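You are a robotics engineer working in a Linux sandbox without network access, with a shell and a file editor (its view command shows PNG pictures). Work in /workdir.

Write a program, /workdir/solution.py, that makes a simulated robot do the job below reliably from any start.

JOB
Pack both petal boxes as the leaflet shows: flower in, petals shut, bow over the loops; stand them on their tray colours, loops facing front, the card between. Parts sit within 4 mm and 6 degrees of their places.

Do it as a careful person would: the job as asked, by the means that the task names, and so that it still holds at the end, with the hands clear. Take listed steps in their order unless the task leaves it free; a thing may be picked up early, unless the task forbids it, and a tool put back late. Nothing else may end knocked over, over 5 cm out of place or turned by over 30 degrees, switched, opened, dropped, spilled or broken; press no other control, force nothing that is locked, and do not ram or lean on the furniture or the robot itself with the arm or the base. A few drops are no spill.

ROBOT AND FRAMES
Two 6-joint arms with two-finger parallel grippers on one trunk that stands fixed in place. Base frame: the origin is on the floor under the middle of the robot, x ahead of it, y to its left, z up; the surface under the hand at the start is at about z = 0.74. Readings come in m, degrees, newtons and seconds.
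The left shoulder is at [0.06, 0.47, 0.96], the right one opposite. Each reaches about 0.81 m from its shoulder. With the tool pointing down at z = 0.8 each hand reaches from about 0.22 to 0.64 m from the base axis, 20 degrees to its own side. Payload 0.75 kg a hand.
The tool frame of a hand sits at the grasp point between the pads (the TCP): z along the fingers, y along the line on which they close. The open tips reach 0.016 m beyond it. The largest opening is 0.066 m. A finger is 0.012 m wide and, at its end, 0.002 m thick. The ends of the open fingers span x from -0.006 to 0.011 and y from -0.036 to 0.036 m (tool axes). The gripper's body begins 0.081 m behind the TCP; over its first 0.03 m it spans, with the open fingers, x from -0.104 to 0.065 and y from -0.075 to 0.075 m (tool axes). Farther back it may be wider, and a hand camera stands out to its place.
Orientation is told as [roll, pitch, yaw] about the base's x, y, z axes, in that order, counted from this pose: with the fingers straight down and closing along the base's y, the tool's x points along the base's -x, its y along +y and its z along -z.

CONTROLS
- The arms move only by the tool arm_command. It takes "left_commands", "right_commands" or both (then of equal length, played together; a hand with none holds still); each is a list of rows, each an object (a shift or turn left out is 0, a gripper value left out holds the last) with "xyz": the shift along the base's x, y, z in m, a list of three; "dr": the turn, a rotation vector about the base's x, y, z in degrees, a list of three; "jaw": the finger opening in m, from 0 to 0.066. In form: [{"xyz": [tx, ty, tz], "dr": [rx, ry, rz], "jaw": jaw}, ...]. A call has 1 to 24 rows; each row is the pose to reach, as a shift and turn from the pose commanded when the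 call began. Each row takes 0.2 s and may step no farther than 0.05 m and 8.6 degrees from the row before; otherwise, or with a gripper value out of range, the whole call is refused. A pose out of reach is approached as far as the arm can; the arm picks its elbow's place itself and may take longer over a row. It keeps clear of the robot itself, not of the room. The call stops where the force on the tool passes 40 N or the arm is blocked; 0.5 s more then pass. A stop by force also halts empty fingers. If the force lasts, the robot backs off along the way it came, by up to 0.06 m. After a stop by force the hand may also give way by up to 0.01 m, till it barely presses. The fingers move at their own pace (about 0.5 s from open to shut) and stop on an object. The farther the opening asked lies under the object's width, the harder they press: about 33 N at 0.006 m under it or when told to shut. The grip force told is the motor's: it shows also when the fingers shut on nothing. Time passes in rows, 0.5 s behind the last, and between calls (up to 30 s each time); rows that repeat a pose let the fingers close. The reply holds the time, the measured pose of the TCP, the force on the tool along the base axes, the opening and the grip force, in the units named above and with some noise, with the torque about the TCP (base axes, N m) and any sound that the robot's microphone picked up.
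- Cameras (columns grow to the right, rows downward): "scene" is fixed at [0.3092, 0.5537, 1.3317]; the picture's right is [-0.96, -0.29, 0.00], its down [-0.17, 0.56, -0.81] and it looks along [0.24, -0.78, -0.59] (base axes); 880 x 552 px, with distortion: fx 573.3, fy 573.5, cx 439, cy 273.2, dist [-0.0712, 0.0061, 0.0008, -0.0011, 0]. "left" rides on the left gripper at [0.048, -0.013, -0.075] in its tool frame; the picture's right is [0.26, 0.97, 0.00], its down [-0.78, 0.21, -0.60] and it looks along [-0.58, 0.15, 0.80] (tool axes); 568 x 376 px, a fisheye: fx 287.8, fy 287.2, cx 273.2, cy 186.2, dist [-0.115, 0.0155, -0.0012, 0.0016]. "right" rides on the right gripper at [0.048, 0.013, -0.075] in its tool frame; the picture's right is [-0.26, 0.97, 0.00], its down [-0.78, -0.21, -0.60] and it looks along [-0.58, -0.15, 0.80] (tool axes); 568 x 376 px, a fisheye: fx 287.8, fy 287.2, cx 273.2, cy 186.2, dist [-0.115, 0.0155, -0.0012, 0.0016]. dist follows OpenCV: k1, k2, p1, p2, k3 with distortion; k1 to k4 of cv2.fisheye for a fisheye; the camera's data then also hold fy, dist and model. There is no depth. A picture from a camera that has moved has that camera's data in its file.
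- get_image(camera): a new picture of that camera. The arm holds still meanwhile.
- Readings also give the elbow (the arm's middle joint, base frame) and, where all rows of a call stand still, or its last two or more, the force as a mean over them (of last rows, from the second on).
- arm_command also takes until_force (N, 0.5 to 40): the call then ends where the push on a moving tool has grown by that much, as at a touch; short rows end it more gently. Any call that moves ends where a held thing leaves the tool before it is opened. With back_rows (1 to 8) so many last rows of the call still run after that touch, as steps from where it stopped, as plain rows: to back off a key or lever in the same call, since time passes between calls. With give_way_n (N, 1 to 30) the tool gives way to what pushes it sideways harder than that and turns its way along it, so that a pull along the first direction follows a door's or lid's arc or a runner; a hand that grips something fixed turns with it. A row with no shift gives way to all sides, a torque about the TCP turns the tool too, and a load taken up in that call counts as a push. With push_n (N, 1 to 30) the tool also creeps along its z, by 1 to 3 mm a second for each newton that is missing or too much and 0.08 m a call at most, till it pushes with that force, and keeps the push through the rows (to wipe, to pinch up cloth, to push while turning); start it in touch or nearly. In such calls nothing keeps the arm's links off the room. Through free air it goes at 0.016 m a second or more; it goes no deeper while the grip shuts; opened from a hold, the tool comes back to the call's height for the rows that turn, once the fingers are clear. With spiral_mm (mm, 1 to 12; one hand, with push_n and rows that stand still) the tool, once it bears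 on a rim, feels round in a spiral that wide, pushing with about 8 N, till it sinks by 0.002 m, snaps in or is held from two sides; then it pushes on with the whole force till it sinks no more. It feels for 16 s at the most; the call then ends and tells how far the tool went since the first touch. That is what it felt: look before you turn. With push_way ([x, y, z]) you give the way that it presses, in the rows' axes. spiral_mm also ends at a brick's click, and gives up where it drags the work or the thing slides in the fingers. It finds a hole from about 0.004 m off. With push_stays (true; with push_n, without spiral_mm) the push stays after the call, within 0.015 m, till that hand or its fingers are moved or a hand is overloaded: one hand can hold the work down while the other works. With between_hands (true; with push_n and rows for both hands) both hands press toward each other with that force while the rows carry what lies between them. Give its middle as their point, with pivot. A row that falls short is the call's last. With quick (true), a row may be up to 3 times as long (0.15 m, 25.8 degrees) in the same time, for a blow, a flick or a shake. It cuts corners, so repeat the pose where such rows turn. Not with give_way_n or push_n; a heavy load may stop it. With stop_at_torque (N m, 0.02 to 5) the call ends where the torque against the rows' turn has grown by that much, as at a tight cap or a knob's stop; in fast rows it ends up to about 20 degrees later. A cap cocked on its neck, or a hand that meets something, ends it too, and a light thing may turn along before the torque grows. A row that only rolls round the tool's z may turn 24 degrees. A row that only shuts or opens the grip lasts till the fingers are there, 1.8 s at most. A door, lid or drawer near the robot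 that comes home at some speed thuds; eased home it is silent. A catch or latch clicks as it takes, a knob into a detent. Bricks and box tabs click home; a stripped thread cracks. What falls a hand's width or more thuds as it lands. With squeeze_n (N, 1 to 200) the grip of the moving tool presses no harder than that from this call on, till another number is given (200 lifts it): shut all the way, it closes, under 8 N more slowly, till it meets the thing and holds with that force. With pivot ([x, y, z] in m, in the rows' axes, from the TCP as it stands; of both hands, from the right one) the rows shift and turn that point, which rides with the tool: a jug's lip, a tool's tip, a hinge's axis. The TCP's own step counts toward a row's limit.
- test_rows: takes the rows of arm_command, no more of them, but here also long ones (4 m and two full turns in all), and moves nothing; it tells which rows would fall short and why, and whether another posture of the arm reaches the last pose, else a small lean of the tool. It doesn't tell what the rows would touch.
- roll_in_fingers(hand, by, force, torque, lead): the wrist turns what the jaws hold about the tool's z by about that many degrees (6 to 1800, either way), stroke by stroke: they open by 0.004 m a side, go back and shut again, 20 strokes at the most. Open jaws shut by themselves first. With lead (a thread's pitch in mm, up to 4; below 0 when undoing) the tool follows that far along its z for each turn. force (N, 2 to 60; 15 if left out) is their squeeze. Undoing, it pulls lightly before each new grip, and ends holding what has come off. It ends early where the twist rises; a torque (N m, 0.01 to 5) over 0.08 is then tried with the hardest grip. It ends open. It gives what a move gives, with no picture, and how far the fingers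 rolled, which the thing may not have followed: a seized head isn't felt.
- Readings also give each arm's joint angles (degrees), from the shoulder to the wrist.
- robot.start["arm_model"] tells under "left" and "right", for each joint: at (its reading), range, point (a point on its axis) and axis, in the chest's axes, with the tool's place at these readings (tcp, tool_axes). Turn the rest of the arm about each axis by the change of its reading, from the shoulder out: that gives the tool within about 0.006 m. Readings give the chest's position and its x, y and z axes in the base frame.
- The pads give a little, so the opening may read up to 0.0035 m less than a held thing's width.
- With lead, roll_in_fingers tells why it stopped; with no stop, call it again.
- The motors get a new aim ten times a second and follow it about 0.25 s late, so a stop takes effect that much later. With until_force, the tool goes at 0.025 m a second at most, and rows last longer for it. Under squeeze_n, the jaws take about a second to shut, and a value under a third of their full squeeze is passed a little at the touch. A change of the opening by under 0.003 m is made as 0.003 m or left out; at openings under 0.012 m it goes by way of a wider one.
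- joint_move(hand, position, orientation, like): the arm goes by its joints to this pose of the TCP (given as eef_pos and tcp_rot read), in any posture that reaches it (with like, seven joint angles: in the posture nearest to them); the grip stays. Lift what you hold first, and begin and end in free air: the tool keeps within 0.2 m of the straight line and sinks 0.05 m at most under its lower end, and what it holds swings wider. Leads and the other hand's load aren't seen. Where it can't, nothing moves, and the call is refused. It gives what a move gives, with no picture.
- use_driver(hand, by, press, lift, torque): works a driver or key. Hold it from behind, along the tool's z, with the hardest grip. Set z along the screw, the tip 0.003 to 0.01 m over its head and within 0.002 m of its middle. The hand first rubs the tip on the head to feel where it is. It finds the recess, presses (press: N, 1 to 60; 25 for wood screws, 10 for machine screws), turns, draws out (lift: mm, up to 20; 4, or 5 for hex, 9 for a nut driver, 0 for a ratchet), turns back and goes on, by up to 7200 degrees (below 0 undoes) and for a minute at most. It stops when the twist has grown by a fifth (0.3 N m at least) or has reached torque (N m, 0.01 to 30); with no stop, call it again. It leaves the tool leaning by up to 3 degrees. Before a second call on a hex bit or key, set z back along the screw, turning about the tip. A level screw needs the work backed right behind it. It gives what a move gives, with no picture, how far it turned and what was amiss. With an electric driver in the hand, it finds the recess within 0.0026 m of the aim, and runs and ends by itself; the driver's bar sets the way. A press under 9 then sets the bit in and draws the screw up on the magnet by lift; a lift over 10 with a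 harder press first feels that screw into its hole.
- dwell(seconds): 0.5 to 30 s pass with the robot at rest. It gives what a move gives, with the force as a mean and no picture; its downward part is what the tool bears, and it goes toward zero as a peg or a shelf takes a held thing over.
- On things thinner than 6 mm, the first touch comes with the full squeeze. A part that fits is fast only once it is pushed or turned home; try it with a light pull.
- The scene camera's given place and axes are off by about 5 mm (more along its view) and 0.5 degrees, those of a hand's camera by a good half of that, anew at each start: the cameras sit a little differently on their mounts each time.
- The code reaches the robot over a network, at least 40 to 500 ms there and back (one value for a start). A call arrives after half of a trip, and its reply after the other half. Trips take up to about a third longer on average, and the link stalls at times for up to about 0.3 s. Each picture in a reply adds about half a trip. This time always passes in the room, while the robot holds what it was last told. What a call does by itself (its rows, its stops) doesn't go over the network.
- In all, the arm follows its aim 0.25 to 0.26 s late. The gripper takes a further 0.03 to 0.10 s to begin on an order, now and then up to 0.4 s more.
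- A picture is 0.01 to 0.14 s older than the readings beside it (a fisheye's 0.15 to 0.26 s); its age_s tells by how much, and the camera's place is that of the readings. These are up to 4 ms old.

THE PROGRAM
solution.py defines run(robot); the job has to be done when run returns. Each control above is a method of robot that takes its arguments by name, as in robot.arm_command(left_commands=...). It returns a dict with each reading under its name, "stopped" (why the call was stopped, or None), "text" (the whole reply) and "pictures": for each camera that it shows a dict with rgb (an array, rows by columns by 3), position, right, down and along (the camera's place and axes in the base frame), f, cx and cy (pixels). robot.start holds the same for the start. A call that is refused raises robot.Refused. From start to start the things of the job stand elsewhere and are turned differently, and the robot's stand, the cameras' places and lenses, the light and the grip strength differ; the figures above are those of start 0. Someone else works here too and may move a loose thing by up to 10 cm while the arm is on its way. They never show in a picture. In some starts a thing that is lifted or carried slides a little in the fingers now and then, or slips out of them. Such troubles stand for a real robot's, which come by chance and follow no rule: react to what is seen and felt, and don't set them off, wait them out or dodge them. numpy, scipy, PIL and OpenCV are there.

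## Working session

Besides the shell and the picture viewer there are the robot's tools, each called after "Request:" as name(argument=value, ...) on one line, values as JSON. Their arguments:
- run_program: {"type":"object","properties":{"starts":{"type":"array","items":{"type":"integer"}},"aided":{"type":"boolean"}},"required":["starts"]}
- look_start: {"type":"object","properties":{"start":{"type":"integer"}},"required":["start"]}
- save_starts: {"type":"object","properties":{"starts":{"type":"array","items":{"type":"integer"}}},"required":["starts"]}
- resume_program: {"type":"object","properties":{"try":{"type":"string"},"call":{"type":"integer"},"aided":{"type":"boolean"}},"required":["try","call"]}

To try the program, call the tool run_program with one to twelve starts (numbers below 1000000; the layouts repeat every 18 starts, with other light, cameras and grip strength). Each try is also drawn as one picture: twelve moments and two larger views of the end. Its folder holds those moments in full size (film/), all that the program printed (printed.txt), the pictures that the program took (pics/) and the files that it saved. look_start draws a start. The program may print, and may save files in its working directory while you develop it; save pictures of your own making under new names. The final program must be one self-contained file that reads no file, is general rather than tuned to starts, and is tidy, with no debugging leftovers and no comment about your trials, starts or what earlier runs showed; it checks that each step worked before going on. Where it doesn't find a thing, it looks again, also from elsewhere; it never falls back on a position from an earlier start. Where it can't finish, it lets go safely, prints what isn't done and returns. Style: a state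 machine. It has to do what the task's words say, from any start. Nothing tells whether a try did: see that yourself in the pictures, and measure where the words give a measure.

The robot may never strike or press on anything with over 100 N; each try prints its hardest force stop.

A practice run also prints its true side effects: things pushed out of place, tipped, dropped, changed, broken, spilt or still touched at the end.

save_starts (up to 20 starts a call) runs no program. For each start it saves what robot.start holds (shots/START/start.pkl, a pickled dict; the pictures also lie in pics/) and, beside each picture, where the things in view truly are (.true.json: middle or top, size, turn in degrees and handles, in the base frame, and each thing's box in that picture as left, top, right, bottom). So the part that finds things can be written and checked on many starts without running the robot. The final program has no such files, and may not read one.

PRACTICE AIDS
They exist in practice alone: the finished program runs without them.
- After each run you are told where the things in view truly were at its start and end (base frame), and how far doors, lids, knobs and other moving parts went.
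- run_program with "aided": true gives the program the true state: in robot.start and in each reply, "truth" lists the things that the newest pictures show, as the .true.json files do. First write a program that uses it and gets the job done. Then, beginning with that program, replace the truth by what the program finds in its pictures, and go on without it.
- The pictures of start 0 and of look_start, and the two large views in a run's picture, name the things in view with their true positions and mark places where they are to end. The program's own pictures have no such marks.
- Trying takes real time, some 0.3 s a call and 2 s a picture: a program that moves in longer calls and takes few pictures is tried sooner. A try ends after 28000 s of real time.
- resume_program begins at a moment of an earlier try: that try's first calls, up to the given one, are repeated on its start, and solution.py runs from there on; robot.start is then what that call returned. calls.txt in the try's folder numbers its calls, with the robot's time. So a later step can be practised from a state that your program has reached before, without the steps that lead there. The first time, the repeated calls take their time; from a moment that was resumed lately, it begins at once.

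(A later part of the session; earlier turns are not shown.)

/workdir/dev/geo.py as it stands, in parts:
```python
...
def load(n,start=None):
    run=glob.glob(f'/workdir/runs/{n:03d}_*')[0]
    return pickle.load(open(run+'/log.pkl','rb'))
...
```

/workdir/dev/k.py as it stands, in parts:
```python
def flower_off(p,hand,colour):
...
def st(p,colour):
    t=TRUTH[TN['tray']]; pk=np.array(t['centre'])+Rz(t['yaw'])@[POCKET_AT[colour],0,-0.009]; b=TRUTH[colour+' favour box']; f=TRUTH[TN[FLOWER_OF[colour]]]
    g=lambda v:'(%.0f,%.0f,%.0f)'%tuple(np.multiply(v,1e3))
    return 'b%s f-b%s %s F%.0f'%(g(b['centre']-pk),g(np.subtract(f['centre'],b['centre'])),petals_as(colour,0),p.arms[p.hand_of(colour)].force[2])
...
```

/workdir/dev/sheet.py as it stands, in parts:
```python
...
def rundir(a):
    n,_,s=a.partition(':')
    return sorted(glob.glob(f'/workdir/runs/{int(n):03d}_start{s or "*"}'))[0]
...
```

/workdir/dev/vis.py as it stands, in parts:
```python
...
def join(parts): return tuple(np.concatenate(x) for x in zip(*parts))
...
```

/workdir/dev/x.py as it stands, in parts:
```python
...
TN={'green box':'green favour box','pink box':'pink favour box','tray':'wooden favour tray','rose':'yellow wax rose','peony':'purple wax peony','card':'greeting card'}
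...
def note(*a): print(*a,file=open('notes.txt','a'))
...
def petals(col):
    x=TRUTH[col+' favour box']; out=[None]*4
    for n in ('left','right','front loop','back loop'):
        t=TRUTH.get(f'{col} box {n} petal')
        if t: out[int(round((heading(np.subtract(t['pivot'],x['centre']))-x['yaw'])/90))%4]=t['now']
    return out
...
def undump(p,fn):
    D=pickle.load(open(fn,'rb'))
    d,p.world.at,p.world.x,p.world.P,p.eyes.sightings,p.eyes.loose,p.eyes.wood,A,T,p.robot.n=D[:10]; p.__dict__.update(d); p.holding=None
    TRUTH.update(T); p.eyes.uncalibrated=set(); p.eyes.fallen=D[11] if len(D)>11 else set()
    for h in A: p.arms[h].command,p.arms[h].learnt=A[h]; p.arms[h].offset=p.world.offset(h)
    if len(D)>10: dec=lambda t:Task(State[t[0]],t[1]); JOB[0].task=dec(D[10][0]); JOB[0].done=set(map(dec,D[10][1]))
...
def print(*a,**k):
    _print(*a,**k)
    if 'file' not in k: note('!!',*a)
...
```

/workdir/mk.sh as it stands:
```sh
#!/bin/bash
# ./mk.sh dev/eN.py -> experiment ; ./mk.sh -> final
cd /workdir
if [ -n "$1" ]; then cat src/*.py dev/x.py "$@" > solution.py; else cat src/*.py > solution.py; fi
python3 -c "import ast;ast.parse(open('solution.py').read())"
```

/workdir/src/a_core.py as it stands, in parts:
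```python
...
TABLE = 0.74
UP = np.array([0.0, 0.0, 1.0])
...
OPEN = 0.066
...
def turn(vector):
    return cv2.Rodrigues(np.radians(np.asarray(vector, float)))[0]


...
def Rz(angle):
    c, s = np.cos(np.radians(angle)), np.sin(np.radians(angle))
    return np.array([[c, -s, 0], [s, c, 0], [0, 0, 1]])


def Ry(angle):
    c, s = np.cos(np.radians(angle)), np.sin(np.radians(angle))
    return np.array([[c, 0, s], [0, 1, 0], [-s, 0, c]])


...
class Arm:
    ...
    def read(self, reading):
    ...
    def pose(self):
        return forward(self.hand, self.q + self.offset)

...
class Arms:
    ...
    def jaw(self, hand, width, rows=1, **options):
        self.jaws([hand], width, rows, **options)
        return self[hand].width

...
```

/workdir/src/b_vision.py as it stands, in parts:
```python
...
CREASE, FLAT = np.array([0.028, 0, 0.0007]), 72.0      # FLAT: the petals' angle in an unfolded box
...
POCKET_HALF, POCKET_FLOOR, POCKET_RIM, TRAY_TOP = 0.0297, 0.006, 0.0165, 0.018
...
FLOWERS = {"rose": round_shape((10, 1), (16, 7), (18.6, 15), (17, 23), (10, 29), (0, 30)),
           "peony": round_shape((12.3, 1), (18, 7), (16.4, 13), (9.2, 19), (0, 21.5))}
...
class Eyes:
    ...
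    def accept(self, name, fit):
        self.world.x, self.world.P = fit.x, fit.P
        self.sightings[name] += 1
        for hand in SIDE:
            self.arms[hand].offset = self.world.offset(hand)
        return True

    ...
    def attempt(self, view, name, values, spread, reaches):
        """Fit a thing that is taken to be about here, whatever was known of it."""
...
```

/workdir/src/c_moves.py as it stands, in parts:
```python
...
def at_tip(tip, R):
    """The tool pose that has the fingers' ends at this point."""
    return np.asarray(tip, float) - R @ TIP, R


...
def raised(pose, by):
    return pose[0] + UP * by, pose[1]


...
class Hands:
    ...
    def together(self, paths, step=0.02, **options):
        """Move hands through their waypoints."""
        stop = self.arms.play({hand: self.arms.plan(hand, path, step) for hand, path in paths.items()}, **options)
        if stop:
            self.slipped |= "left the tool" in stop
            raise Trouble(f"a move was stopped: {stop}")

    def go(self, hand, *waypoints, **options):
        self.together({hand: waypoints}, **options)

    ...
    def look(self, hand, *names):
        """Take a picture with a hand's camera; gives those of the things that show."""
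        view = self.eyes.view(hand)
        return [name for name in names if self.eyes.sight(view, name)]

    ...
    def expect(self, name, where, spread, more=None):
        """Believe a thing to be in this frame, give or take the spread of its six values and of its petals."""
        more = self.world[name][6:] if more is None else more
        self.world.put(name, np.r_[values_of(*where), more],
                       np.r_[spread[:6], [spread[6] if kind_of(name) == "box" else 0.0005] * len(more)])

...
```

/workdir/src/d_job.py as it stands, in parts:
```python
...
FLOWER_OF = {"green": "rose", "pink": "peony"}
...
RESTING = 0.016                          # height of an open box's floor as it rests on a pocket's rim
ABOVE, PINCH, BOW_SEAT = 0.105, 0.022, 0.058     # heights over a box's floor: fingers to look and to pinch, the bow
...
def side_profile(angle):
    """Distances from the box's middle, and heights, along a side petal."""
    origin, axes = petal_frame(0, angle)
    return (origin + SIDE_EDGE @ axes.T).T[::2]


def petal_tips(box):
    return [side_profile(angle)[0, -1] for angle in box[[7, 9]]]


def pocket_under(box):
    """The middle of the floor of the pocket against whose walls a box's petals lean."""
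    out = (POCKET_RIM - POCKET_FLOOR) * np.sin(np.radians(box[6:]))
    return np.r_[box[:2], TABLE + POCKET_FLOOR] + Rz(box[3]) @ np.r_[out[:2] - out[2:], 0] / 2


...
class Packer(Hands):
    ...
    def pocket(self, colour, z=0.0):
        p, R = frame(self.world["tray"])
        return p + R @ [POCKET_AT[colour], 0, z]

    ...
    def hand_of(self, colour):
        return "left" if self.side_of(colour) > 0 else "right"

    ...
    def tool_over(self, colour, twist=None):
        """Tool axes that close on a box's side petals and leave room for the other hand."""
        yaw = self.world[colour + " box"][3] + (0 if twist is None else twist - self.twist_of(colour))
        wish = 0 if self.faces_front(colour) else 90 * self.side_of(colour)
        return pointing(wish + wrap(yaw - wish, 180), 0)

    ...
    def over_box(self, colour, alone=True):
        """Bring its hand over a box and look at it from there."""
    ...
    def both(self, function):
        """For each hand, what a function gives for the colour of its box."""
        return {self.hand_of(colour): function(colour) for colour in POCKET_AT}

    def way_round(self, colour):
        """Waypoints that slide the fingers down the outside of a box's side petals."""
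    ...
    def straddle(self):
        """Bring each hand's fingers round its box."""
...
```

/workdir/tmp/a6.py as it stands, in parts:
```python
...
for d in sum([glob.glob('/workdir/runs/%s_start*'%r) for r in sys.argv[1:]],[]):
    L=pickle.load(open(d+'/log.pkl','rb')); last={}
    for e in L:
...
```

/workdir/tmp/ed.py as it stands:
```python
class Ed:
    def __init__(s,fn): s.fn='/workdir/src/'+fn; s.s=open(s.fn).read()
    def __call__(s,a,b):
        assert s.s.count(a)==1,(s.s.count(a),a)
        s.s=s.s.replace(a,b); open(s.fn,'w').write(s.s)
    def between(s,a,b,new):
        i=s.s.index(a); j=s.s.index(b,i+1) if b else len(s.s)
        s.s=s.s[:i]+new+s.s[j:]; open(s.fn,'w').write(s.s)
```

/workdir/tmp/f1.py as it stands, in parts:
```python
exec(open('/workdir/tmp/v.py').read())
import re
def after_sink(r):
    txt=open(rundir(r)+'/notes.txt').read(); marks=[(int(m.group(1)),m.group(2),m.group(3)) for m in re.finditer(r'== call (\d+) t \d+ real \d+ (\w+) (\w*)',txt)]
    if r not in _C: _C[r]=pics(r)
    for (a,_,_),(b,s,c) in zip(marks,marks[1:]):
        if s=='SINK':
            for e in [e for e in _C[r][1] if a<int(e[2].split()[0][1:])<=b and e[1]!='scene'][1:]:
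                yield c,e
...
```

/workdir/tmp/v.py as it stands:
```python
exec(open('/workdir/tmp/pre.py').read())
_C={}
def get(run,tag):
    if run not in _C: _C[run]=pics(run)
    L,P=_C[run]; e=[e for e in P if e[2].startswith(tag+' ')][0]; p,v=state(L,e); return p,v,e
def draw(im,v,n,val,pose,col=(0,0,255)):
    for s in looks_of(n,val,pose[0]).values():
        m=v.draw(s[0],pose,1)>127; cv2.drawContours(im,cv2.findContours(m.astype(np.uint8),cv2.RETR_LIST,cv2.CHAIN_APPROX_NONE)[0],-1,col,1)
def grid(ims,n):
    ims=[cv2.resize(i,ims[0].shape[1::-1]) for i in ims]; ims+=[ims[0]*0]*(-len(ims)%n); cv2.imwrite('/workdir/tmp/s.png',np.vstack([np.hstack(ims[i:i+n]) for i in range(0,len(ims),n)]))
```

```bash
cd /workdir && cat > tmp/a7.py <<'E'
exec(open('/workdir/tmp/v.py').read())
import re
for r in sys.argv[1:]:
    L=pickle.load(open(rundir(r)+'/log.pkl','rb')); marks=[(int(m.group(1)),m.group(2)) for m in re.finditer(r'== call (\d+) t \d+ real \d+ (\w+)',open(rundir(r)+'/notes.txt').read())]
    for c,f in FLOWER_OF.items():
        out=[]
        for (a,_),(b,s) in zip(marks,marks[1:]):
            if s not in('SHUT','STAND','CARD','TIGHTEN'): continue
            D=[]; last=None
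            for e in L:
                if e[0]=='move' and a<e[4]<=b:
                    T={t['name']:t for t in e[1].get('truth',[])}
                    if TN[f] in T and c+' favour box' in T:
                        B=T[c+' favour box']; k=(tuple(B['centre']),tuple(T[TN[f]]['centre']))
                        if k!=last: D.append(np.subtract(k[1],k[0])[:2]*1e3@Rz(B['yaw'])[:2,:2])
                        last=k
            if D: out.append('%s n%d (%.1f,%.1f)'%(s[:5],len(D),*np.mean(D,0)))
        print(r,c,' '.join(out))
E
python3 tmp/a7.py 52:112 52:113 52:114 52:115 52:118 52:120 50:117 50:119 50:121 50:123; ls runs/052_start115; python3 -c "
import json;print([t for t in json.load(open('/workdir/start0/pics/000_scene.json')).keys()])"
```

```text
52:112 green SHUT n5 (0.0,-0.4) STAND n13 (-0.1,-0.2) CARD n4 (-0.0,-0.2) TIGHT n5 (-0.0,-0.2)
52:112 pink SHUT n6 (-0.0,0.5) STAND n13 (-0.2,0.8) CARD n4 (-0.6,1.2) TIGHT n5 (-0.2,0.4)
52:113 green SHUT n5 (0.6,-0.4) STAND n10 (0.7,-0.3) CARD n2 (0.5,-0.0) TIGHT n4 (0.5,-0.3)
52:113 pink SHUT n5 (0.8,0.6) STAND n16 (0.5,0.5) CARD n3 (0.6,1.0) TIGHT n5 (0.7,1.1)
52:114 green SHUT n4 (0.0,0.2) STAND n15 (-0.1,-0.1) CARD n2 (0.0,0.0) TIGHT n4 (0.0,0.0)
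52:114 pink SHUT n5 (5.5,-2.8) STAND n14 (5.6,-2.9) CARD n6 (5.7,-2.8) TIGHT n4 (5.2,-2.7)
52:115 green SHUT n5 (1.9,1.3) STAND n14 (1.4,1.3) CARD n8 (1.0,1.3) TIGHT n24 (2.3,2.6)
52:115 pink SHUT n6 (1.2,-3.1) STAND n10 (1.1,-3.5) CARD n5 (1.4,-3.1) TIGHT n22 (1.7,-4.1)
52:118 green SHUT n5 (0.6,-0.0) STAND n12 (0.3,-0.1) CARD n3 (0.3,-0.0) TIGHT n19 (0.4,-0.2)
52:118 pink SHUT n4 (-2.3,2.2) STAND n14 (-2.3,2.1) CARD n5 (-2.4,2.0) TIGHT n16 (-2.6,2.6)
52:120 green SHUT n4 (1.0,1.2) STAND n13 (1.3,1.5) CARD n3 (1.1,1.6) TIGHT n9 (1.5,2.1)
52:120 pink SHUT n5 (1.6,-1.6) STAND n17 (1.5,-1.8) CARD n4 (1.4,-1.7) TIGHT n9 (1.5,-1.9)
50:117 green SHUT n3 (-1.0,-0.3) STAND n7 (-0.9,0.2) STAND n1 (0.0,0.0) CARD n4 (-0.7,0.1) TIGHT n21 (-0.5,0.3) TIGHT n22 (-0.8,1.1) TIGHT n23 (-0.5,2.2)
50:117 pink SHUT n7 (-0.5,-0.8) STAND n1 (-0.9,-1.1) STAND n10 (-0.8,-1.1) CARD n6 (-0.6,-1.4) TIGHT n22 (-0.9,-2.0) TIGHT n21 (-1.0,-2.9) TIGHT n27 (-1.1,-3.2)
50:119 green SHUT n5 (-1.0,0.3) STAND n1 (-1.0,0.0) CARD n3 (-1.0,0.3) TIGHT n21 (-1.9,0.8) TIGHT n10 (-1.8,1.1)
50:119 pink SHUT n5 (-0.0,-1.0) STAND n1 (-0.1,-1.0) STAND n7 (0.1,-1.3) CARD n3 (-0.1,-1.7) TIGHT n22 (0.2,-2.6) TIGHT n10 (-0.1,-3.1)
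50:121 green SHUT n4 (-0.3,-1.7) STAND n8 (-0.6,-1.9) STAND n1 (-1.0,-2.0) CARD n3 (-0.7,-1.0) TIGHT n8 (-0.5,-0.2)
50:121 pink SHUT n4 (3.0,-1.4) STAND n1 (3.1,-1.8) STAND n8 (3.4,-1.9) CARD n4 (3.7,-2.5) TIGHT n7 (3.4,-2.5)
50:123 green SHUT n3 (-0.3,-0.3) STAND n11 (-0.1,-0.1) STAND n1 (0.0,0.0) CARD n2 (-0.0,-0.5) TIGHT n24 (0.0,-0.8) TIGHT n8 (-0.1,-1.1)
50:123 pink SHUT n5 (-1.6,0.1) STAND n2 (-2.0,0.4) STAND n8 (-1.5,0.1) CARD n4 (-1.6,0.9) TIGHT n20 (-1.9,1.3) TIGHT n1 (-2.1,1.9)
calls.txt
film
film.png
log.pkl
miss.pkl
notes.txt
pics
printed.txt
s106.pkl
s124.pkl
s143.pkl
s164.pkl
s183.pkl
s2.pkl
s204.pkl
s226.pkl
s246.pkl
s269.pkl
s28.pkl
s316.pkl
s373.pkl
s377.pkl
s453.pkl
s457.pkl
s463.pkl
s72.pkl
s85.pkl
solution.py
['position', 'right', 'down', 'along', 'f', 'cx', 'cy', 'fy', 'dist', 'model', 'age_s']
```

View /workdir/runs/052_start115/film.png

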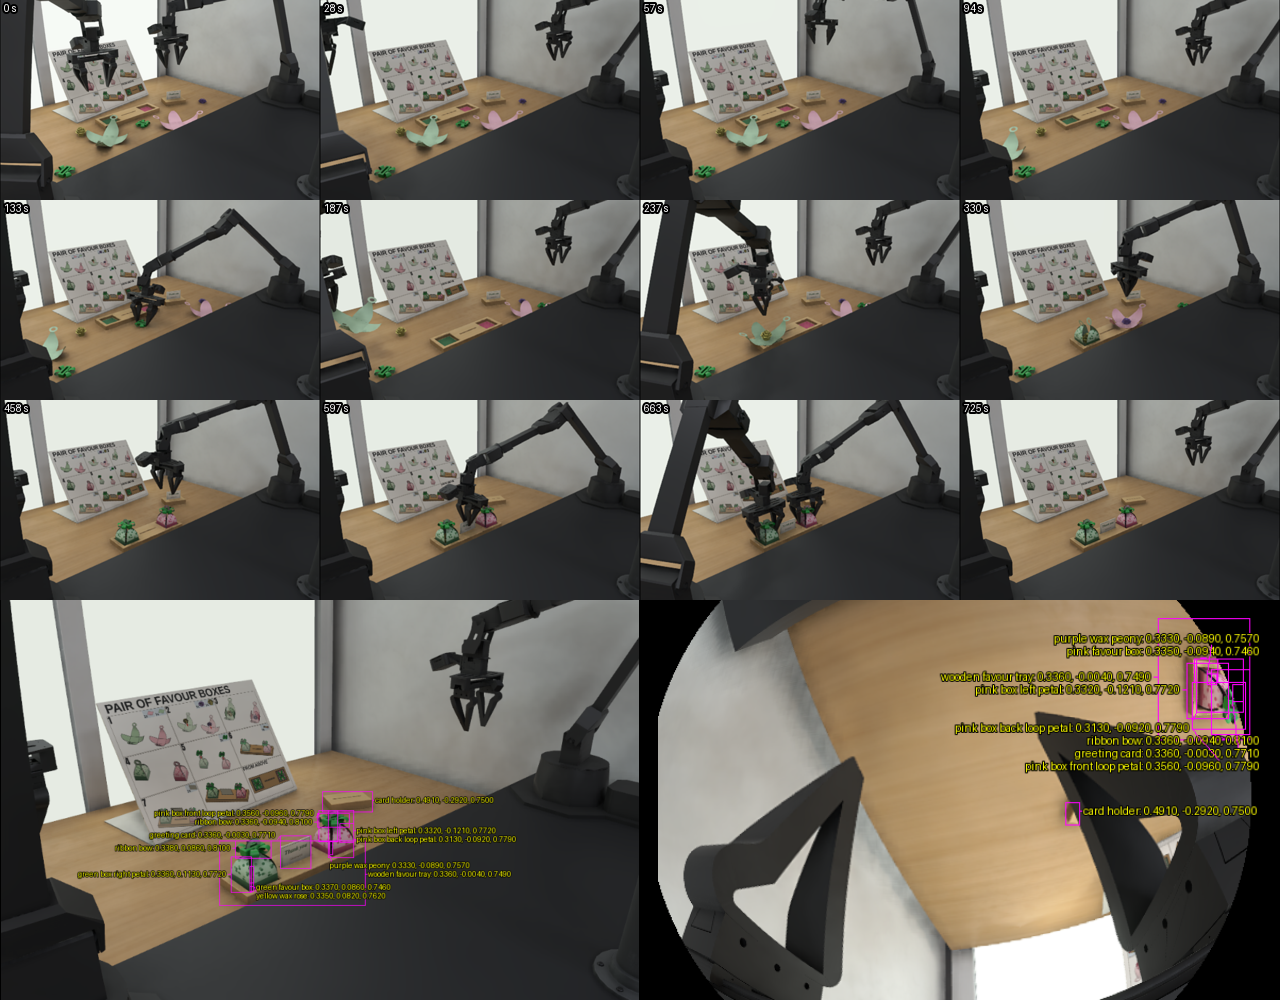

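```bash
cd /workdir && cat >> dev/k.py <<'E'
def undo(p,colour):
    name,hand=colour+' box',p.hand_of(colour); box=p.world[name]
    p.go(hand,*p.way_round(colour),free=False,squeeze_n=5)
    goal=at_tip(pocket_under(box)+UP*PINCH,p.tool_over(colour)); p.go(hand,goal,goal)
    w=p.arms.jaw(hand,0,squeeze_n=3); a=st(p,colour)
    p.go(hand,*[raised(goal,0.011)]*2,step=0.004); b=st(p,colour)
    p.arms.jaw(hand,0,2,squeeze_n=1); p.arms.jaw(hand,OPEN,2); c=st(p,colour)
    p.go(hand,raised(goal,0.06),step=0.005); p.go(hand,raised(goal,ABOVE-PINCH+0.01),squeeze_n=200)
    p.expect(name,(np.r_[goal[0][:2],TABLE+RESTING],Rz(box[3])),[0.003,0.003,0.0007,3,2,2,9],[FLAT]*4)
    p.expect(FLOWER_OF[colour],(np.r_[goal[0][:2],TABLE+RESTING+0.001],Rz(0)),[0.004,0.004,0.001,.1,.1,.1])
    seen=p.look(hand,name,FLOWER_OF[colour],'tray')
    note('U w%.0f'%(w*1e3),a,'| lifted',b,'| open',c,'| end',st(p,colour),len(seen))
def press2(p,colour,short,more=True):
    name,hand,flower=colour+' box',p.hand_of(colour),FLOWER_OF[colour]; height=FLOWERS[flower][0][...,2].max(); box=p.world[name]
    shift=np.clip(p.pocket(colour)-p.world[flower][:3],-0.004,0.004)*[1,1,0]; R=p.tool_over(colour)@Ry(3); start=np.r_[p.world[flower][:2],TABLE+RESTING]
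    floor=np.r_[start[:2],TABLE+POCKET_FLOOR]+shift; s0=st(p,colour)
    p.arms.jaw(hand,0)
    p.go(hand,at_tip(start+UP*(height+0.02),R),step=0.012); p.go(hand,at_tip(start+UP*(height+0.006),R),step=0.003)
    end=at_tip(floor+UP*(height+short),R)
    p.go(hand,at_tip(start+UP*(height+0.001),R),end,step=0.002,free=False)
    tr=[st(p,colour)+' '+str(np.round((p.arms[hand].pose[0]-end[0])*1e3,1))]
    for i in range(5 if more else 0):
        z=p.arms[hand].pose[0][2]; p.arms.shift({hand:-UP*0.001}); tr.append(st(p,colour).split(' [')[0]+' F%.0f dz%.1f'%(p.arms[hand].force[2],(p.arms[hand].pose[0][2]-z)*1e3))
        if z-p.arms[hand].pose[0][2]<0.0003: break
    here=p.arms[hand].pose
    p.go(hand,raised(here,0.008),step=0.002,free=False); c=st(p,colour)
    p.go(hand,at_tip(floor+UP*ABOVE,R),(*at_tip(floor+UP*ABOVE,R),OPEN),step=0.012)
    p.expect(name,(floor+UP*0.003,Rz(box[3])),[0.002,0.002,0.0015,2,1.5,1.5,7],[17]*4)
    off,fit=flower_off(p,hand,colour)
    note('P',s0.split(' [')[0],'shift',np.round(shift[:2]*1e3,1),'>',' | '.join(tr),'\n   end',st(p,colour),'est',np.round(off[:2]*1e3,1),'tips %.0f'%(sum(petal_tips(p.world[name]))*1e3))
    return off
E
cat > dev/e51.py <<'E'
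def main(p):
    undump(p,'/workdir/runs/052_start114/s231.pkl'); c='pink'; p.over_box(c)
    for i in range(7):
        press2(p,c,0.005)
        if sum(petal_tips(p.world[c+' box']))>OPEN-0.002: press2(p,c,0.003)
        undo(p,c)
E
./mk.sh dev/k.py dev/e51.py
```

```text
(no output)
```

Request:
resume_program(try="runs/052_start114", call=231, aided=true)

```text
start 114: the program ran to its end; ended at 514 s after 23 calls; force stops 1, the hardest at 40 N; side effects: favour pink front is still touched; favour pink right is still touched; picture: runs/054_start114/film.png
truly, at the start (base frame, m): wooden favour tray middle [0.538, -0.063, 0.749], turned -84.0 degrees; green favour box middle [0.378, 0.114, 0.74], turned -67.0 degrees; yellow wax rose middle [0.419, -0.038, 0.755], turned -23.0 degrees; ribbon bow middle [0.328, 0.003, 0.746], turned -176.0 degrees; pink favour box middle [0.31, -0.083, 0.74], turned -105.0 degrees; purple wax peony middle [0.429, -0.343, 0.75], turned 62.0 degrees; ribbon bow middle [0.529, -0.287, 0.746], turned -4.0 degrees; greeting card middle [0.622, -0.273, 0.773], turned -97.0 degrees; green box back loop petal middle [0.4, 0.062, 0.757], turned to 72.1 degrees (shut 0.0, open 70.0); green box right petal middle [0.332, 0.094, 0.752], turned to 72.2 degrees (shut 0.0, open 70.0); pink box front loop petal middle [0.324, -0.028, 0.757], turned to 72.1 degrees (shut 0.0, open 70.0); green box front loop petal middle [0.355, 0.166, 0.757], turned to 72.1 degrees (shut 0.0, open 70.0); green box left petal middle [0.424, 0.134, 0.752], turned to 72.2 degrees (shut 0.0, open 70.0); pink box right petal middle [0.261, -0.07, 0.752], turned to 72.2 degrees (shut 0.0, open 70.0); pink box left petal middle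 [0.358, -0.096, 0.752], turned to 72.2 degrees (shut 0.0, open 70.0); pink box back loop petal middle [0.295, -0.138, 0.757], turned to 72.1 degrees (shut 0.0, open 70.0)
truly, at the end (base frame, m): wooden favour tray middle [0.333, 0.003, 0.749], turned -90.0 degrees; green favour box middle [0.332, 0.092, 0.746], turned -90.0 degrees; yellow wax rose middle [0.332, 0.092, 0.762], turned 19.0 degrees; ribbon bow middle [0.39, 0.403, 0.746], turned -176.0 degrees; pink favour box middle [0.334, -0.086, 0.746], turned -90.0 degrees; purple wax peony middle [0.332, -0.088, 0.757], turned 31.0 degrees; ribbon bow middle [0.529, -0.287, 0.746], turned -4.0 degrees; greeting card middle [0.622, -0.273, 0.773], turned -97.0 degrees; pink box left petal middle [0.362, -0.086, 0.771], turned to 7.1 degrees (shut 0.0, open 70.0); pink box front loop petal middle [0.334, -0.064, 0.779], turned to 0.1 degrees (shut 0.0, open 70.0); pink box back loop petal middle [0.334, -0.117, 0.78], turned to 17.9 degrees (shut 0.0, open 70.0); pink box right petal middle [0.309, -0.086, 0.771], turned to 1.2 degrees (shut 0.0, open 70.0); green box back loop petal middle [0.332, 0.068, 0.78], turned to 3.3 degrees (shut 0.0, open 70.0); green box left petal middle [0.364, 0.092, 0.771], turned to 18.5 degrees (shut 0.0, open 70.0); green box right petal middle [0.302, 0.091, 0.772], turned to 11.8 degrees (shut 0.0, open 70.0); brass finial middle [0.289, 0.53, 0.755], turned -90.0 degrees
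truly, parts that move: green box back loop petal turns from 0 (shut) to 70 (open) degrees: 72.1 at the start, 3.3 to 72.1 on the way, 3.3 at the end; green box right petal turns from 0 (shut) to 70 (open) degrees: 72.2 at the start, 11.8 to 72.2 on the way, 11.8 at the end; pink box front loop petal turns from 0 (shut) to 70 (open) degrees: 72.1 at the start, -0 to 72.1 on the way, 0.1 at the end; green box front loop petal turns from 0 (shut) to 70 (open) degrees: 72.1 at the start, 17.4 to 72.1 on the way, 17.5 at the end; green box left petal turns from 0 (shut) to 70 (open) degrees: 72.2 at the start, 18.4 to 72.2 on the way, 18.5 at the end; pink box right petal turns from 0 (shut) to 70 (open) degrees: 72.2 at the start, 1.2 to 79.1 on the way, 1.2 at the end; pink box left petal turns from 0 (shut) to 70 (open) degrees: 72.2 at the start, 5.7 to 72.2 on the way, 7.1 at the end; pink box back loop petal turns from 0 (shut) to 70 (open) degrees: 72.1 at the start, 16 to 72.1 on the way, 17.9 at the end
9, in go
    self.together({hand: waypoints}, **options)
    ~~~~~~~~~~~~~^^^^^^^^^^^^^^^^^^^^^^^^^^^^^^
  File "solution.py", line 1196, in together
    raise Trouble(f"a move was stopped: {stop}")
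<run_path>.Trouble: a move was stopped: stopped in row 3 (right hand): the force on the tool passed its limit at 40 N (the readings are from after the stop); the commanded pose is now the measured one
```

```bash
cd /workdir; cat $(ls -d runs/*_start114 | tail -1)/notes.txt | grep -v '^  c[0-9]' | cut -c1-330
```

```text
P b(2,0,16) f-b(-1,-1,11) shift [-0.2  1.3] > b(1,1,10) f-b(-1,-2,10) [12.4, 13.5, 30.7, 22.1] F3 [1.8 0.1 1.4] | b(1,1,10) f-b(-1,-2,10) F4 dz-0.2 
   end b(1,1,10) f-b(-1,-2,10) [12.3, 13.7, 30.6, 21.7] F-3 est [-1.3 -1. ] tips 64
P b(1,1,10) f-b(-1,-2,10) shift [-0.1  1.3] > b(1,1,9) f-b(-1,-1,11) [12.5, 13.5, 30.2, 22.2] F5 [ 1.5 -0.3  2.4] | b(1,1,9) f-b(-1,-1,11) F7 dz-0.2 
   end b(1,1,9) f-b(-2,-2,11) [12.2, 13.0, 30.1, 21.9] F-4 est [-1.7 -1.2] tips 63
  call 254 stopped stopped in row 3 (right hand): the force on the tool passed its limit at 40 N (the readings are from after the stop); the commanded pose is now the measured one {'stops so far': '1, the hardest at 40 N', 'stopped in row 3 (right hand)': 'the force on the tool passed its limit at 40 N (the readings are from aft
Traceback (most recent call last):
  File "solution.py", line 2209, in run
    try: main(p)
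         ~~~~^^^
  File "solution.py", line 2305, in main
    undo(p,c)
    ~~~~^^^^^
  File "solution.py", line 2272, in undo
    goal=at_tip(pocket_under(box)+UP*PINCH,p.tool_over(colour)); p.go(hand,goal,goal)
                                                                 ~~~~^^^^^^^^^^^^^^^^
  File "solution.py", line 1199, in go
    self.together({hand: waypoints}, **options)
    ~~~~~~~~~~~~~^^^^^^^^^^^^^^^^^^^^^^^^^^^^^^
  File "solution.py", line 1196, in together
    raise Trouble(f"a move was stopped: {stop}")
<run_path>.Trouble: a move was stopped: stopped in row 3 (right hand): the force on the tool passed its limit at 40 N (the readings are from after the stop); the commanded pose is now the measured one
```

```bash
cd /workdir && grep '^  c[0-9]' runs/054_start114/notes.txt | cut -c1-200; python3 - <<'E'
exec(open('/workdir/tmp/v.py').read())
L=pickle.load(open('/workdir/runs/054_start114/log.pkl','rb'))
for e in L:
    if e[0]=='move' and e[4]>=249:
        r=e[1]; T={t['name']:t for t in r.get('truth',[])}
        print(e[4],e[2],np.round(np.multiply(r['right_eef_pos'],1e3),1),r['right_tcp_rot'],r['right_gripper_width'],r['right_wrist_force'],len(e[3].get('right_commands',[])),[ (k[9:],t['now']) for k,t in T.items() if k.startswith('pink box')],T['pink favour box']['centre'])
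E
```

```text
  c234 r pink box: fit 86 sight 98 sur 1 [334.4 -89.6 759.7  89.6   0.6  -0.5  71.8  78.9  71.5  66. ] true [335 -88 756] yaw -90.0 tilt 0.0 [70.3, 66.1, 70.6, 79.1]
  c243 r pink box: fit 92 sight 97 sur 4 [332.7 -89.8 750.   89.8   0.2  -0.3  14.   30.8  22.3  13.7] true [334 -87 750] yaw -90.0 tilt 0.0 [21.7, 12.3, 13.7, 30.6]
  c243 r peony: fit 100 sight 79 sur 0 [331.5 -90.7 751.   -0.    0.   -0. ] true [333 -89 760] yaw 32.0 tilt 0.0 
  c252 r pink box: fit 93 sight 97 sur 4 [332.8 -89.9 749.8  89.8   0.1  -0.4  13.   30.2  22.4  13.4] true [334 -87 749] yaw -90.0 tilt 0.0 [21.9, 12.2, 13.0, 30.1]
  c252 r peony: fit 100 sight 76 sur 0 [331.2 -91.1 750.8  -0.    0.   -0. ] true [332 -89 760] yaw 31.0 tilt 0.0 
249 arm_command [334.6 -87.6 796.5] [-1.1, 5.8, -96.8] 0.0 [0.7, 0.9, -4.5] 5 [('back loop petal', 21.9), ('left petal', 12.2), ('front loop petal', 13.0), ('right petal', 30.1)] [0.334, -0.087, 0.749]
250 arm_command [333.7 -87.2 867.7] [-1.5, 5.8, -96.4] 0.066 [0.6, 2.2, -4.0] 7 [('back loop petal', 21.9), ('front loop petal', 13.0), ('left petal', 12.2), ('right petal', 30.1)] [0.334, -0.087, 0.749]
251 dwell [333.5 -87.5 868.2] [-1.5, 5.7, -96.4] 0.066 [-0.9, 0.7, -3.6] 0 [('back loop petal', 21.9), ('front loop petal', 13.0), ('left petal', 12.2), ('right petal', 30.1)] [0.334, -0.087, 0.749]
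253 arm_command [351.4 -87.3 816.4] [0.9, 5.6, -97.4] 0.0632 [0.1, -8.2, 37.3] 13 [('left petal', 5.7), ('back loop petal', 16.0), ('front loop petal', -0.0), ('right petal', 1.2)] [0.334, -0.086, 0.746]
254 arm_command [351.8 -87.5 817.5] [1.1, 5.8, -96.9] 0.0637 [1.6, 1.5, 6.7] 3 [('left petal', 7.3), ('front loop petal', 0.0), ('back loop petal', 17.7), ('right petal', 1.2)] [0.334, -0.086, 0.746]
```

View /workdir/runs/054_start114/film.png

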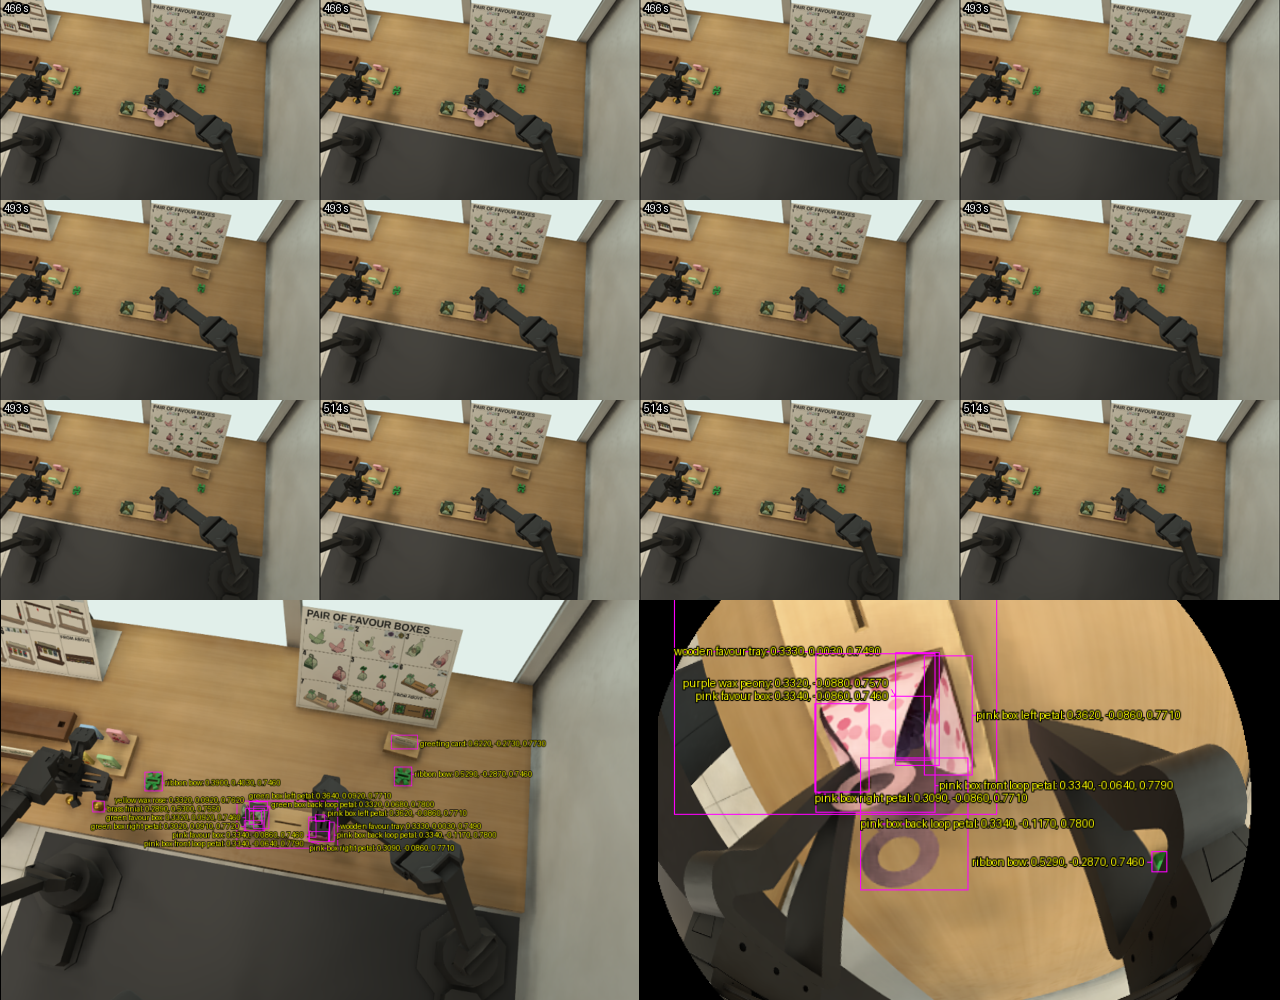

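```bash
cd /workdir && cat > tmp/edit3.py <<'E'
exec(open('/workdir/tmp/ed.py').read())
e=Ed('d_job.py')
e.between('''    def way_round(self, colour):''','''    def straddle(self):''','''    def way_round(self, colour):
        """Waypoints that slide the fingers down the outside of a box's side petals.

        Where these gape widely, the hand leans, and the lower finger first pushes the wider petal in.
        """
        box, R, (radii, heights) = self.world[colour + " box"], self.tool_over(colour), side_profile(9)
        tips, narrowest = petal_tips(box), OPEN if self.wedged else 0.055
        wider = Rz(box[3])[:, 1] * (1 if tips[0] > tips[1] else -1)
        middle, sweep = box[:3] + wider * abs(tips[0] - tips[1]) / 2, max(0, (sum(tips) - OPEN) / 2 + 0.007)
        leant = turn(np.cross(UP, wider) * 11 * (sweep > 0)) @ R
        return [at_tip(middle + wider * sweep * side + UP * z, axes) for side, z, axes in (
            (1, 0.09, leant), (1, 0.078, leant), (1, 0.066, leant), (1, 0.066, leant), (1, 0.055, leant), (1, 0.055, leant),
            (-1, 0.055, leant), (-1, 0.055, leant), (-1, 0.047, R))] + [
            (*at_tip(pocket_under(box) + UP * z, R), np.clip(2 * np.interp(z, heights, radii) + 0.003, narrowest, OPEN))
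            for z in np.arange(0.044, PINCH, -0.004)]

''')
e("self.together(self.both(self.way_round), free=False, squeeze_n=5)","self.together(self.both(self.way_round), free=False, squeeze_n=5, until_force=15)")
E
python3 tmp/edit3.py; sed -i 's/p.go(hand,\*p.way_round(colour),free=False,squeeze_n=5)/p.go(hand,*p.way_round(colour),free=False,squeeze_n=5,until_force=15)/' dev/k.py
cat > dev/e51.py <<'E'
def main(p):
    undump(p,'/workdir/runs/052_start114/s231.pkl'); c='pink'; p.over_box(c)
    for i in range(8):
        press2(p,c,[0.005,0.005,0.006,0.006,0.007,0.007,0.005,0.005][i],False)
        if sum(petal_tips(p.world[c+' box']))>0.078: press2(p,c,0.004,False)
        undo(p,c)
E
./mk.sh dev/k.py dev/e51.py
```

```text
(no output)
```

Request:
resume_program(try="runs/052_start114", call=231, aided=true)

```text
start 114: the program ran to its end; ended at 771 s after 147 calls; force stops 0; side effects: none; picture: runs/055_start114/film.png
truly, at the start (base frame, m): wooden favour tray middle [0.538, -0.063, 0.749], turned -84.0 degrees; green favour box middle [0.378, 0.114, 0.74], turned -67.0 degrees; yellow wax rose middle [0.419, -0.038, 0.755], turned -23.0 degrees; ribbon bow middle [0.328, 0.003, 0.746], turned -176.0 degrees; pink favour box middle [0.31, -0.083, 0.74], turned -105.0 degrees; purple wax peony middle [0.429, -0.343, 0.75], turned 62.0 degrees; ribbon bow middle [0.529, -0.287, 0.746], turned -4.0 degrees; greeting card middle [0.622, -0.273, 0.773], turned -97.0 degrees; green box back loop petal middle [0.4, 0.062, 0.757], turned to 72.1 degrees (shut 0.0, open 70.0); green box right petal middle [0.332, 0.094, 0.752], turned to 72.2 degrees (shut 0.0, open 70.0); pink box front loop petal middle [0.324, -0.028,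 0.757], turned to 72.1 degrees (shut 0.0, open 70.0); green box front loop petal middle [0.355, 0.166, 0.757], turned to 72.1 degrees (shut 0.0, open 70.0); green box left petal middle [0.424, 0.134, 0.752], turned to 72.2 degrees (shut 0.0, open 70.0); pink box right petal middle [0.261, -0.07, 0.752], turned to 72.2 degrees (shut 0.0, open 70.0); pink box left petal middle [0.358, -0.096, 0.752], turned to 72.2 degrees (shut 0.0, open 70.0); pink box back loop petal middle [0.295, -0.138, 0.757], turned to 72.1 degrees (shut 0.0, open 70.0)
truly, at the end (base frame, m): wooden favour tray middle [0.333, 0.002, 0.749], turned -90.0 degrees; green favour box middle [0.332, 0.09, 0.746], turned -90.0 degrees; yellow wax rose middle [0.332, 0.09, 0.762], turned 19.0 degrees; ribbon bow middle [0.39, 0.403, 0.746], turned -176.0 degrees; pink favour box middle [0.333, -0.088, 0.746], turned -90.0 degrees; purple wax peony middle [0.332, -0.091, 0.757], turned 32.0 degrees; ribbon bow middle [0.529, -0.287, 0.746], turned -4.0 degrees; greeting card middle [0.622, -0.273, 0.773], turned -97.0 degrees; pink box front loop petal middle [0.333, -0.063, 0.78], turned to 5.5 degrees (shut 0.0, open 70.0); pink box back loop petal middle [0.333, -0.118, 0.78], turned to 15.4 degrees (shut 0.0, open 70.0); pink box right petal middle [0.302, -0.088, 0.772], turned to 14.3 degrees (shut 0.0, open 70.0); pink box left petal middle [0.364, -0.088, 0.772], turned to 15.9 degrees (shut 0.0, open 70.0); green box back loop petal middle [0.332, 0.067, 0.78], turned to 2.5 degrees (shut 0.0, open 70.0); green box right petal middle [0.302, 0.09, 0.772], turned to 11.6 degrees (shut 0.0, open 70.0); green box left petal middle [0.364, 0.09, 0.771], turned to 18.6 degrees (shut 0.0, open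 70.0); brass finial middle [0.289, 0.53, 0.755], turned -90.0 degrees
truly, parts that move: green box back loop petal turns from 0 (shut) to 70 (open) degrees: 72.1 at the start, 2.5 to 72.1 on the way, 2.5 at the end; green box right petal turns from 0 (shut) to 70 (open) degrees: 72.2 at the start, 11.6 to 72.2 on the way, 11.6 at the end; pink box front loop petal turns from 0 (shut) to 70 (open) degrees: 72.1 at the start, 5.2 to 72.1 on the way, 5.5 at the end; green box front loop petal turns from 0 (shut) to 70 (open) degrees: 72.1 at the start, 17.4 to 72.1 on the way, 18.2 at the end; green box left petal turns from 0 (shut) to 70 (open) degrees: 72.2 at the start, 18.4 to 72.2 on the way, 18.6 at the end; pink box right petal turns from 0 (shut) to 70 (open) degrees: 72.2 at the start, -0 to 79.1 on the way, 14.3 at the end; pink box left petal turns from 0 (shut) to 70 (open) degrees: 72.2 at the start, -0 to 72.2 on the way, 15.9 at the end; pink box back loop petal turns from 0 (shut) to 70 (open) degrees: 72.1 at the start, 5.6 to 72.1 on the way, 15.4 at the end
```

```bash
cd /workdir; cat $(ls -d runs/*_start114 | tail -1)/notes.txt | grep -v '^  c[0-9]' | cut -c1-330
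```

```text
P b(2,0,16) f-b(-1,-1,11) shift [-0.2  1.3] > b(1,1,10) f-b(-1,-2,10) [13.9, 13.9, 29.7, 21.6] F4 [1.3 0.9 1.6] 
   end b(1,1,10) f-b(-1,-2,10) [14.0, 13.8, 29.5, 21.7] F-4 est [-0.9 -1. ] tips 65
U w54 b(0,1,7) f-b(-1,-2,10) [-0.0, 8.2, -0.0, 13.3] F-1 | lifted b(1,2,19) f-b(-1,-2,10) [-0.0, 48.2, -0.0, 54.0] F-4 | open b(1,2,13) f-b(-1,-2,10) [12.9, 45.4, 12.3, 31.0] F-5 | end b(0,2,10) f-b(-1,-2,11) [13.8, 45.9, 17.6, 13.1] F-4 1
P b(0,2,10) f-b(-1,-2,11) shift [ 0.8 -0.2] > b(1,2,10) f-b(-1,-2,10) [13.5, 20.3, 17.7, 15.4] F5 [-0.4 -0.1  0.7] 
   end b(1,2,10) f-b(-1,-2,10) [13.3, 19.3, 17.8, 14.8] F-4 est [-0.8  0.8] tips 54
U w54 b(2,0,7) f-b(-1,-1,10) [-0.0, 12.3, -0.0, 8.7] F2 | lifted b(0,1,18) f-b(-1,-1,10) [-0.0, 49.4, -0.0, 48.8] F-5 | open b(0,2,10) f-b(-1,-3,11) [14.2, 44.1, 12.0, 13.8] F-2 | end b(0,2,10) f-b(-1,-3,11) [15.8, 44.1, 15.6, 13.5] F-4 1
P b(0,2,10) f-b(-1,-3,11) shift [1.1 0.3] > b(0,2,10) f-b(-1,-3,11) [15.8, 44.1, 15.6, 13.5] F2 [0.4 0.3 0.5] 
   end b(0,2,10) f-b(-1,-3,11) [15.8, 44.1, 15.6, 13.5] F-3 est [-1.3  0.3] tips 54
U w55 b(1,1,10) f-b(-1,-3,10) [-0.0, 47.0, -0.0, 6.5] F2 | lifted b(2,3,23) f-b(-1,-3,10) [-0.0, 55.8, -0.0, 53.6] F-5 | open b(1,2,10) f-b(-1,-3,11) [12.0, 45.2, 12.9, 13.6] F-4 | end b(1,2,10) f-b(-1,-3,11) [12.2, 45.2, 19.0, 13.4] F-4 1
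P b(1,2,10) f-b(-1,-3,11) shift [0.3 0.7] > b(1,2,10) f-b(-1,-3,10) [11.8, 23.0, 19.3, 15.0] F1 [-0.  -0.2 -0.1] 
   end b(1,2,10) f-b(-1,-3,10) [11.8, 19.8, 19.2, 15.0] F-5 est [-1.  -0.1] tips 54
U w55 b(-1,0,6) f-b(-1,-2,11) [-0.0, 14.3, -0.0, 5.6] F4 | lifted b(0,1,18) f-b(-1,-2,11) [-0.0, 52.6, -0.0, 48.0] F-4 | open b(0,3,11) f-b(0,-4,10) [12.2, 46.2, 13.3, 16.0] F-4 | end b(0,3,11) f-b(0,-4,10) [13.8, 46.4, 17.6, 15.7] F-4 1
P b(0,3,11) f-b(0,-4,10) shift [0.6 0.3] > b(0,3,11) f-b(0,-4,10) [13.8, 46.4, 17.6, 15.7] F3 [-0.6 -0.1 -0.2] 
   end b(0,3,11) f-b(0,-4,10) [13.8, 46.4, 17.6, 15.7] F-4 est [-1.  -0.6] tips 55
U w55 b(1,2,10) f-b(0,-3,11) [-0.0, 32.4, -0.0, 15.0] F1 | lifted b(0,0,20) f-b(-1,-3,10) [-0.0, 52.7, -0.0, 49.5] F-5 | open b(0,2,10) f-b(0,-4,10) [14.0, 42.0, 11.8, 12.1] F-2 | end b(0,2,10) f-b(0,-5,10) [14.2, 42.0, 17.1, 11.9] F-5 1
P b(0,2,10) f-b(0,-5,10) shift [0.5 1.7] > b(0,2,10) f-b(0,-4,11) [14.2, 40.0, 17.2, 14.2] F1 [0.4 1.  1.7] 
   end b(0,2,10) f-b(0,-4,11) [14.2, 40.0, 17.2, 14.2] F-4 est [-1.  -1.5] tips 55
U w54 b(2,1,7) f-b(-1,-4,10) [-0.0, 10.1, -0.0, 11.0] F2 | lifted b(0,-2,16) f-b(-1,-3,11) [-0.0, 51.9, -0.0, 30.5] F-6 | open b(-1,-2,11) f-b(-1,-2,11) [14.3, 16.4, 11.6, 44.8] F-3 | end b(-1,-2,10) f-b(-1,-2,11) [19.2, 13.3, 12.0, 44.7] F-5 2
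P b(-1,-2,10) f-b(-1,-2,11) shift [1.8 3.7] > b(-1,-1,10) f-b(-1,-2,11) [19.0, 10.1, 12.1, 35.8] F1 [1.4 0.4 0.9] 
   end b(-1,0,6) f-b(-1,-3,11) [18.2, 7.3, 12.0, 13.8] F-3 est [-1.  -1.8] tips 52
U w54 b(1,0,7) f-b(-2,-3,10) [-0.0, 5.2, -0.0, 15.7] F1 | lifted b(0,-1,17) f-b(-1,-3,11) [-0.0, 47.7, -0.0, 38.6] F-4 | open b(0,1,10) f-b(-1,-4,10) [13.1, 39.5, 13.0, 11.7] F-4 | end b(0,1,10) f-b(-1,-5,10) [13.5, 39.1, 17.7, 11.4] F-4 2
P b(0,1,10) f-b(-1,-5,10) shift [1.  1.9] > b(0,1,10) f-b(-1,-4,10) [13.5, 28.8, 17.7, 13.7] F2 [0.3 1.1 1.4] 
   end b(0,1,10) f-b(-1,-4,10) [13.6, 27.9, 17.7, 13.8] F-3 est [-0.9 -1.5] tips 54
U w54 b(0,-1,6) f-b(-1,-3,11) [-0.0, 13.9, -0.0, 7.1] F1 | lifted b(-1,-2,17) f-b(-1,-3,10) [-0.0, 48.3, -0.0, 45.5] F-4 | open b(-1,-1,12) f-b(-1,-3,11) [13.2, 30.7, 12.8, 39.0] F-4 | end b(0,0,6) f-b(-1,-3,11) [15.9, 5.5, 14.3, 15.4] F-4 1
```

```bash
cd /workdir && cat >> dev/k.py <<'E'
def press3(p,colour,level,off,before):
    name,hand,flower=colour+' box',p.hand_of(colour),FLOWER_OF[colour]; height=FLOWERS[flower][0][...,2].max()+0.001; box=p.world[name]
    R=p.tool_over(colour)@Ry(3); open_=box[6:].mean()>45
    start=np.r_[(box[:3]+off)[:2],TABLE+(RESTING if open_ else before)]
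    goal=np.r_[(p.pocket(colour) if open_ else box)[:2],TABLE+level]; s0=st(p,colour)
    p.arms.jaw(hand,0)
    p.go(hand,at_tip(start+UP*(height+0.02),R),step=0.012); p.go(hand,at_tip(start+UP*(height+0.007),R),step=0.003)
    end=at_tip(goal+UP*height,R)
    p.go(hand,at_tip(start+UP*(height-0.001),R),end,end,step=0.002,free=False)
    tr=st(p,colour)+' '+str(np.round((p.arms[hand].pose[0]-end[0])*1e3,1))
    p.go(hand,raised(p.arms[hand].pose,0.008),step=0.002,free=False)
    p.go(hand,at_tip(goal+UP*ABOVE,R),(*at_tip(goal+UP*ABOVE,R),OPEN),step=0.012)
    view=p.eyes.view(hand); fits=[]
    for z,a in ((level,20),(level,32),(RESTING,FLAT)):
        fits.append(p.eyes.attempt(view,name,np.r_[goal[:2],TABLE+z,box[3],0,0,[a]*4],np.r_[0.002,0.002,0.0015,2,1.5,1.5,[9]*4],(20,12,8,5,3,3)))
    p.eyes.accept(name,max(fits,key=lambda f:f.fitting*f.in_sight))
    off,fit=flower_off(p,hand,colour)
    note('P',level,s0.split(' [')[0],'move',np.round((goal-start)[:2]*1e3,1),'>',tr,'\n   end',st(p,colour),'est',np.round(off[:2]*1e3,1),'tips %.0f'%(sum(petal_tips(p.world[name]))*1e3))
    return off
def prog(p,c,levels):
    p.over_box(c); off=(p.world[FLOWER_OF[c]][:3]-p.world[c+' box'][:3])*[1,1,0]; before=RESTING
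    for level in levels: off=press3(p,c,level,off,before); before=level
E
cat > dev/e51.py <<'E'
def main(p):
    undump(p,'/workdir/runs/052_start114/s231.pkl'); prog(p,'pink',[0.0135,0.0125,0.0115,0.0105,0.0095,0.0085])
E
./mk.sh dev/k.py dev/e51.py
```

```text
(no output)
```

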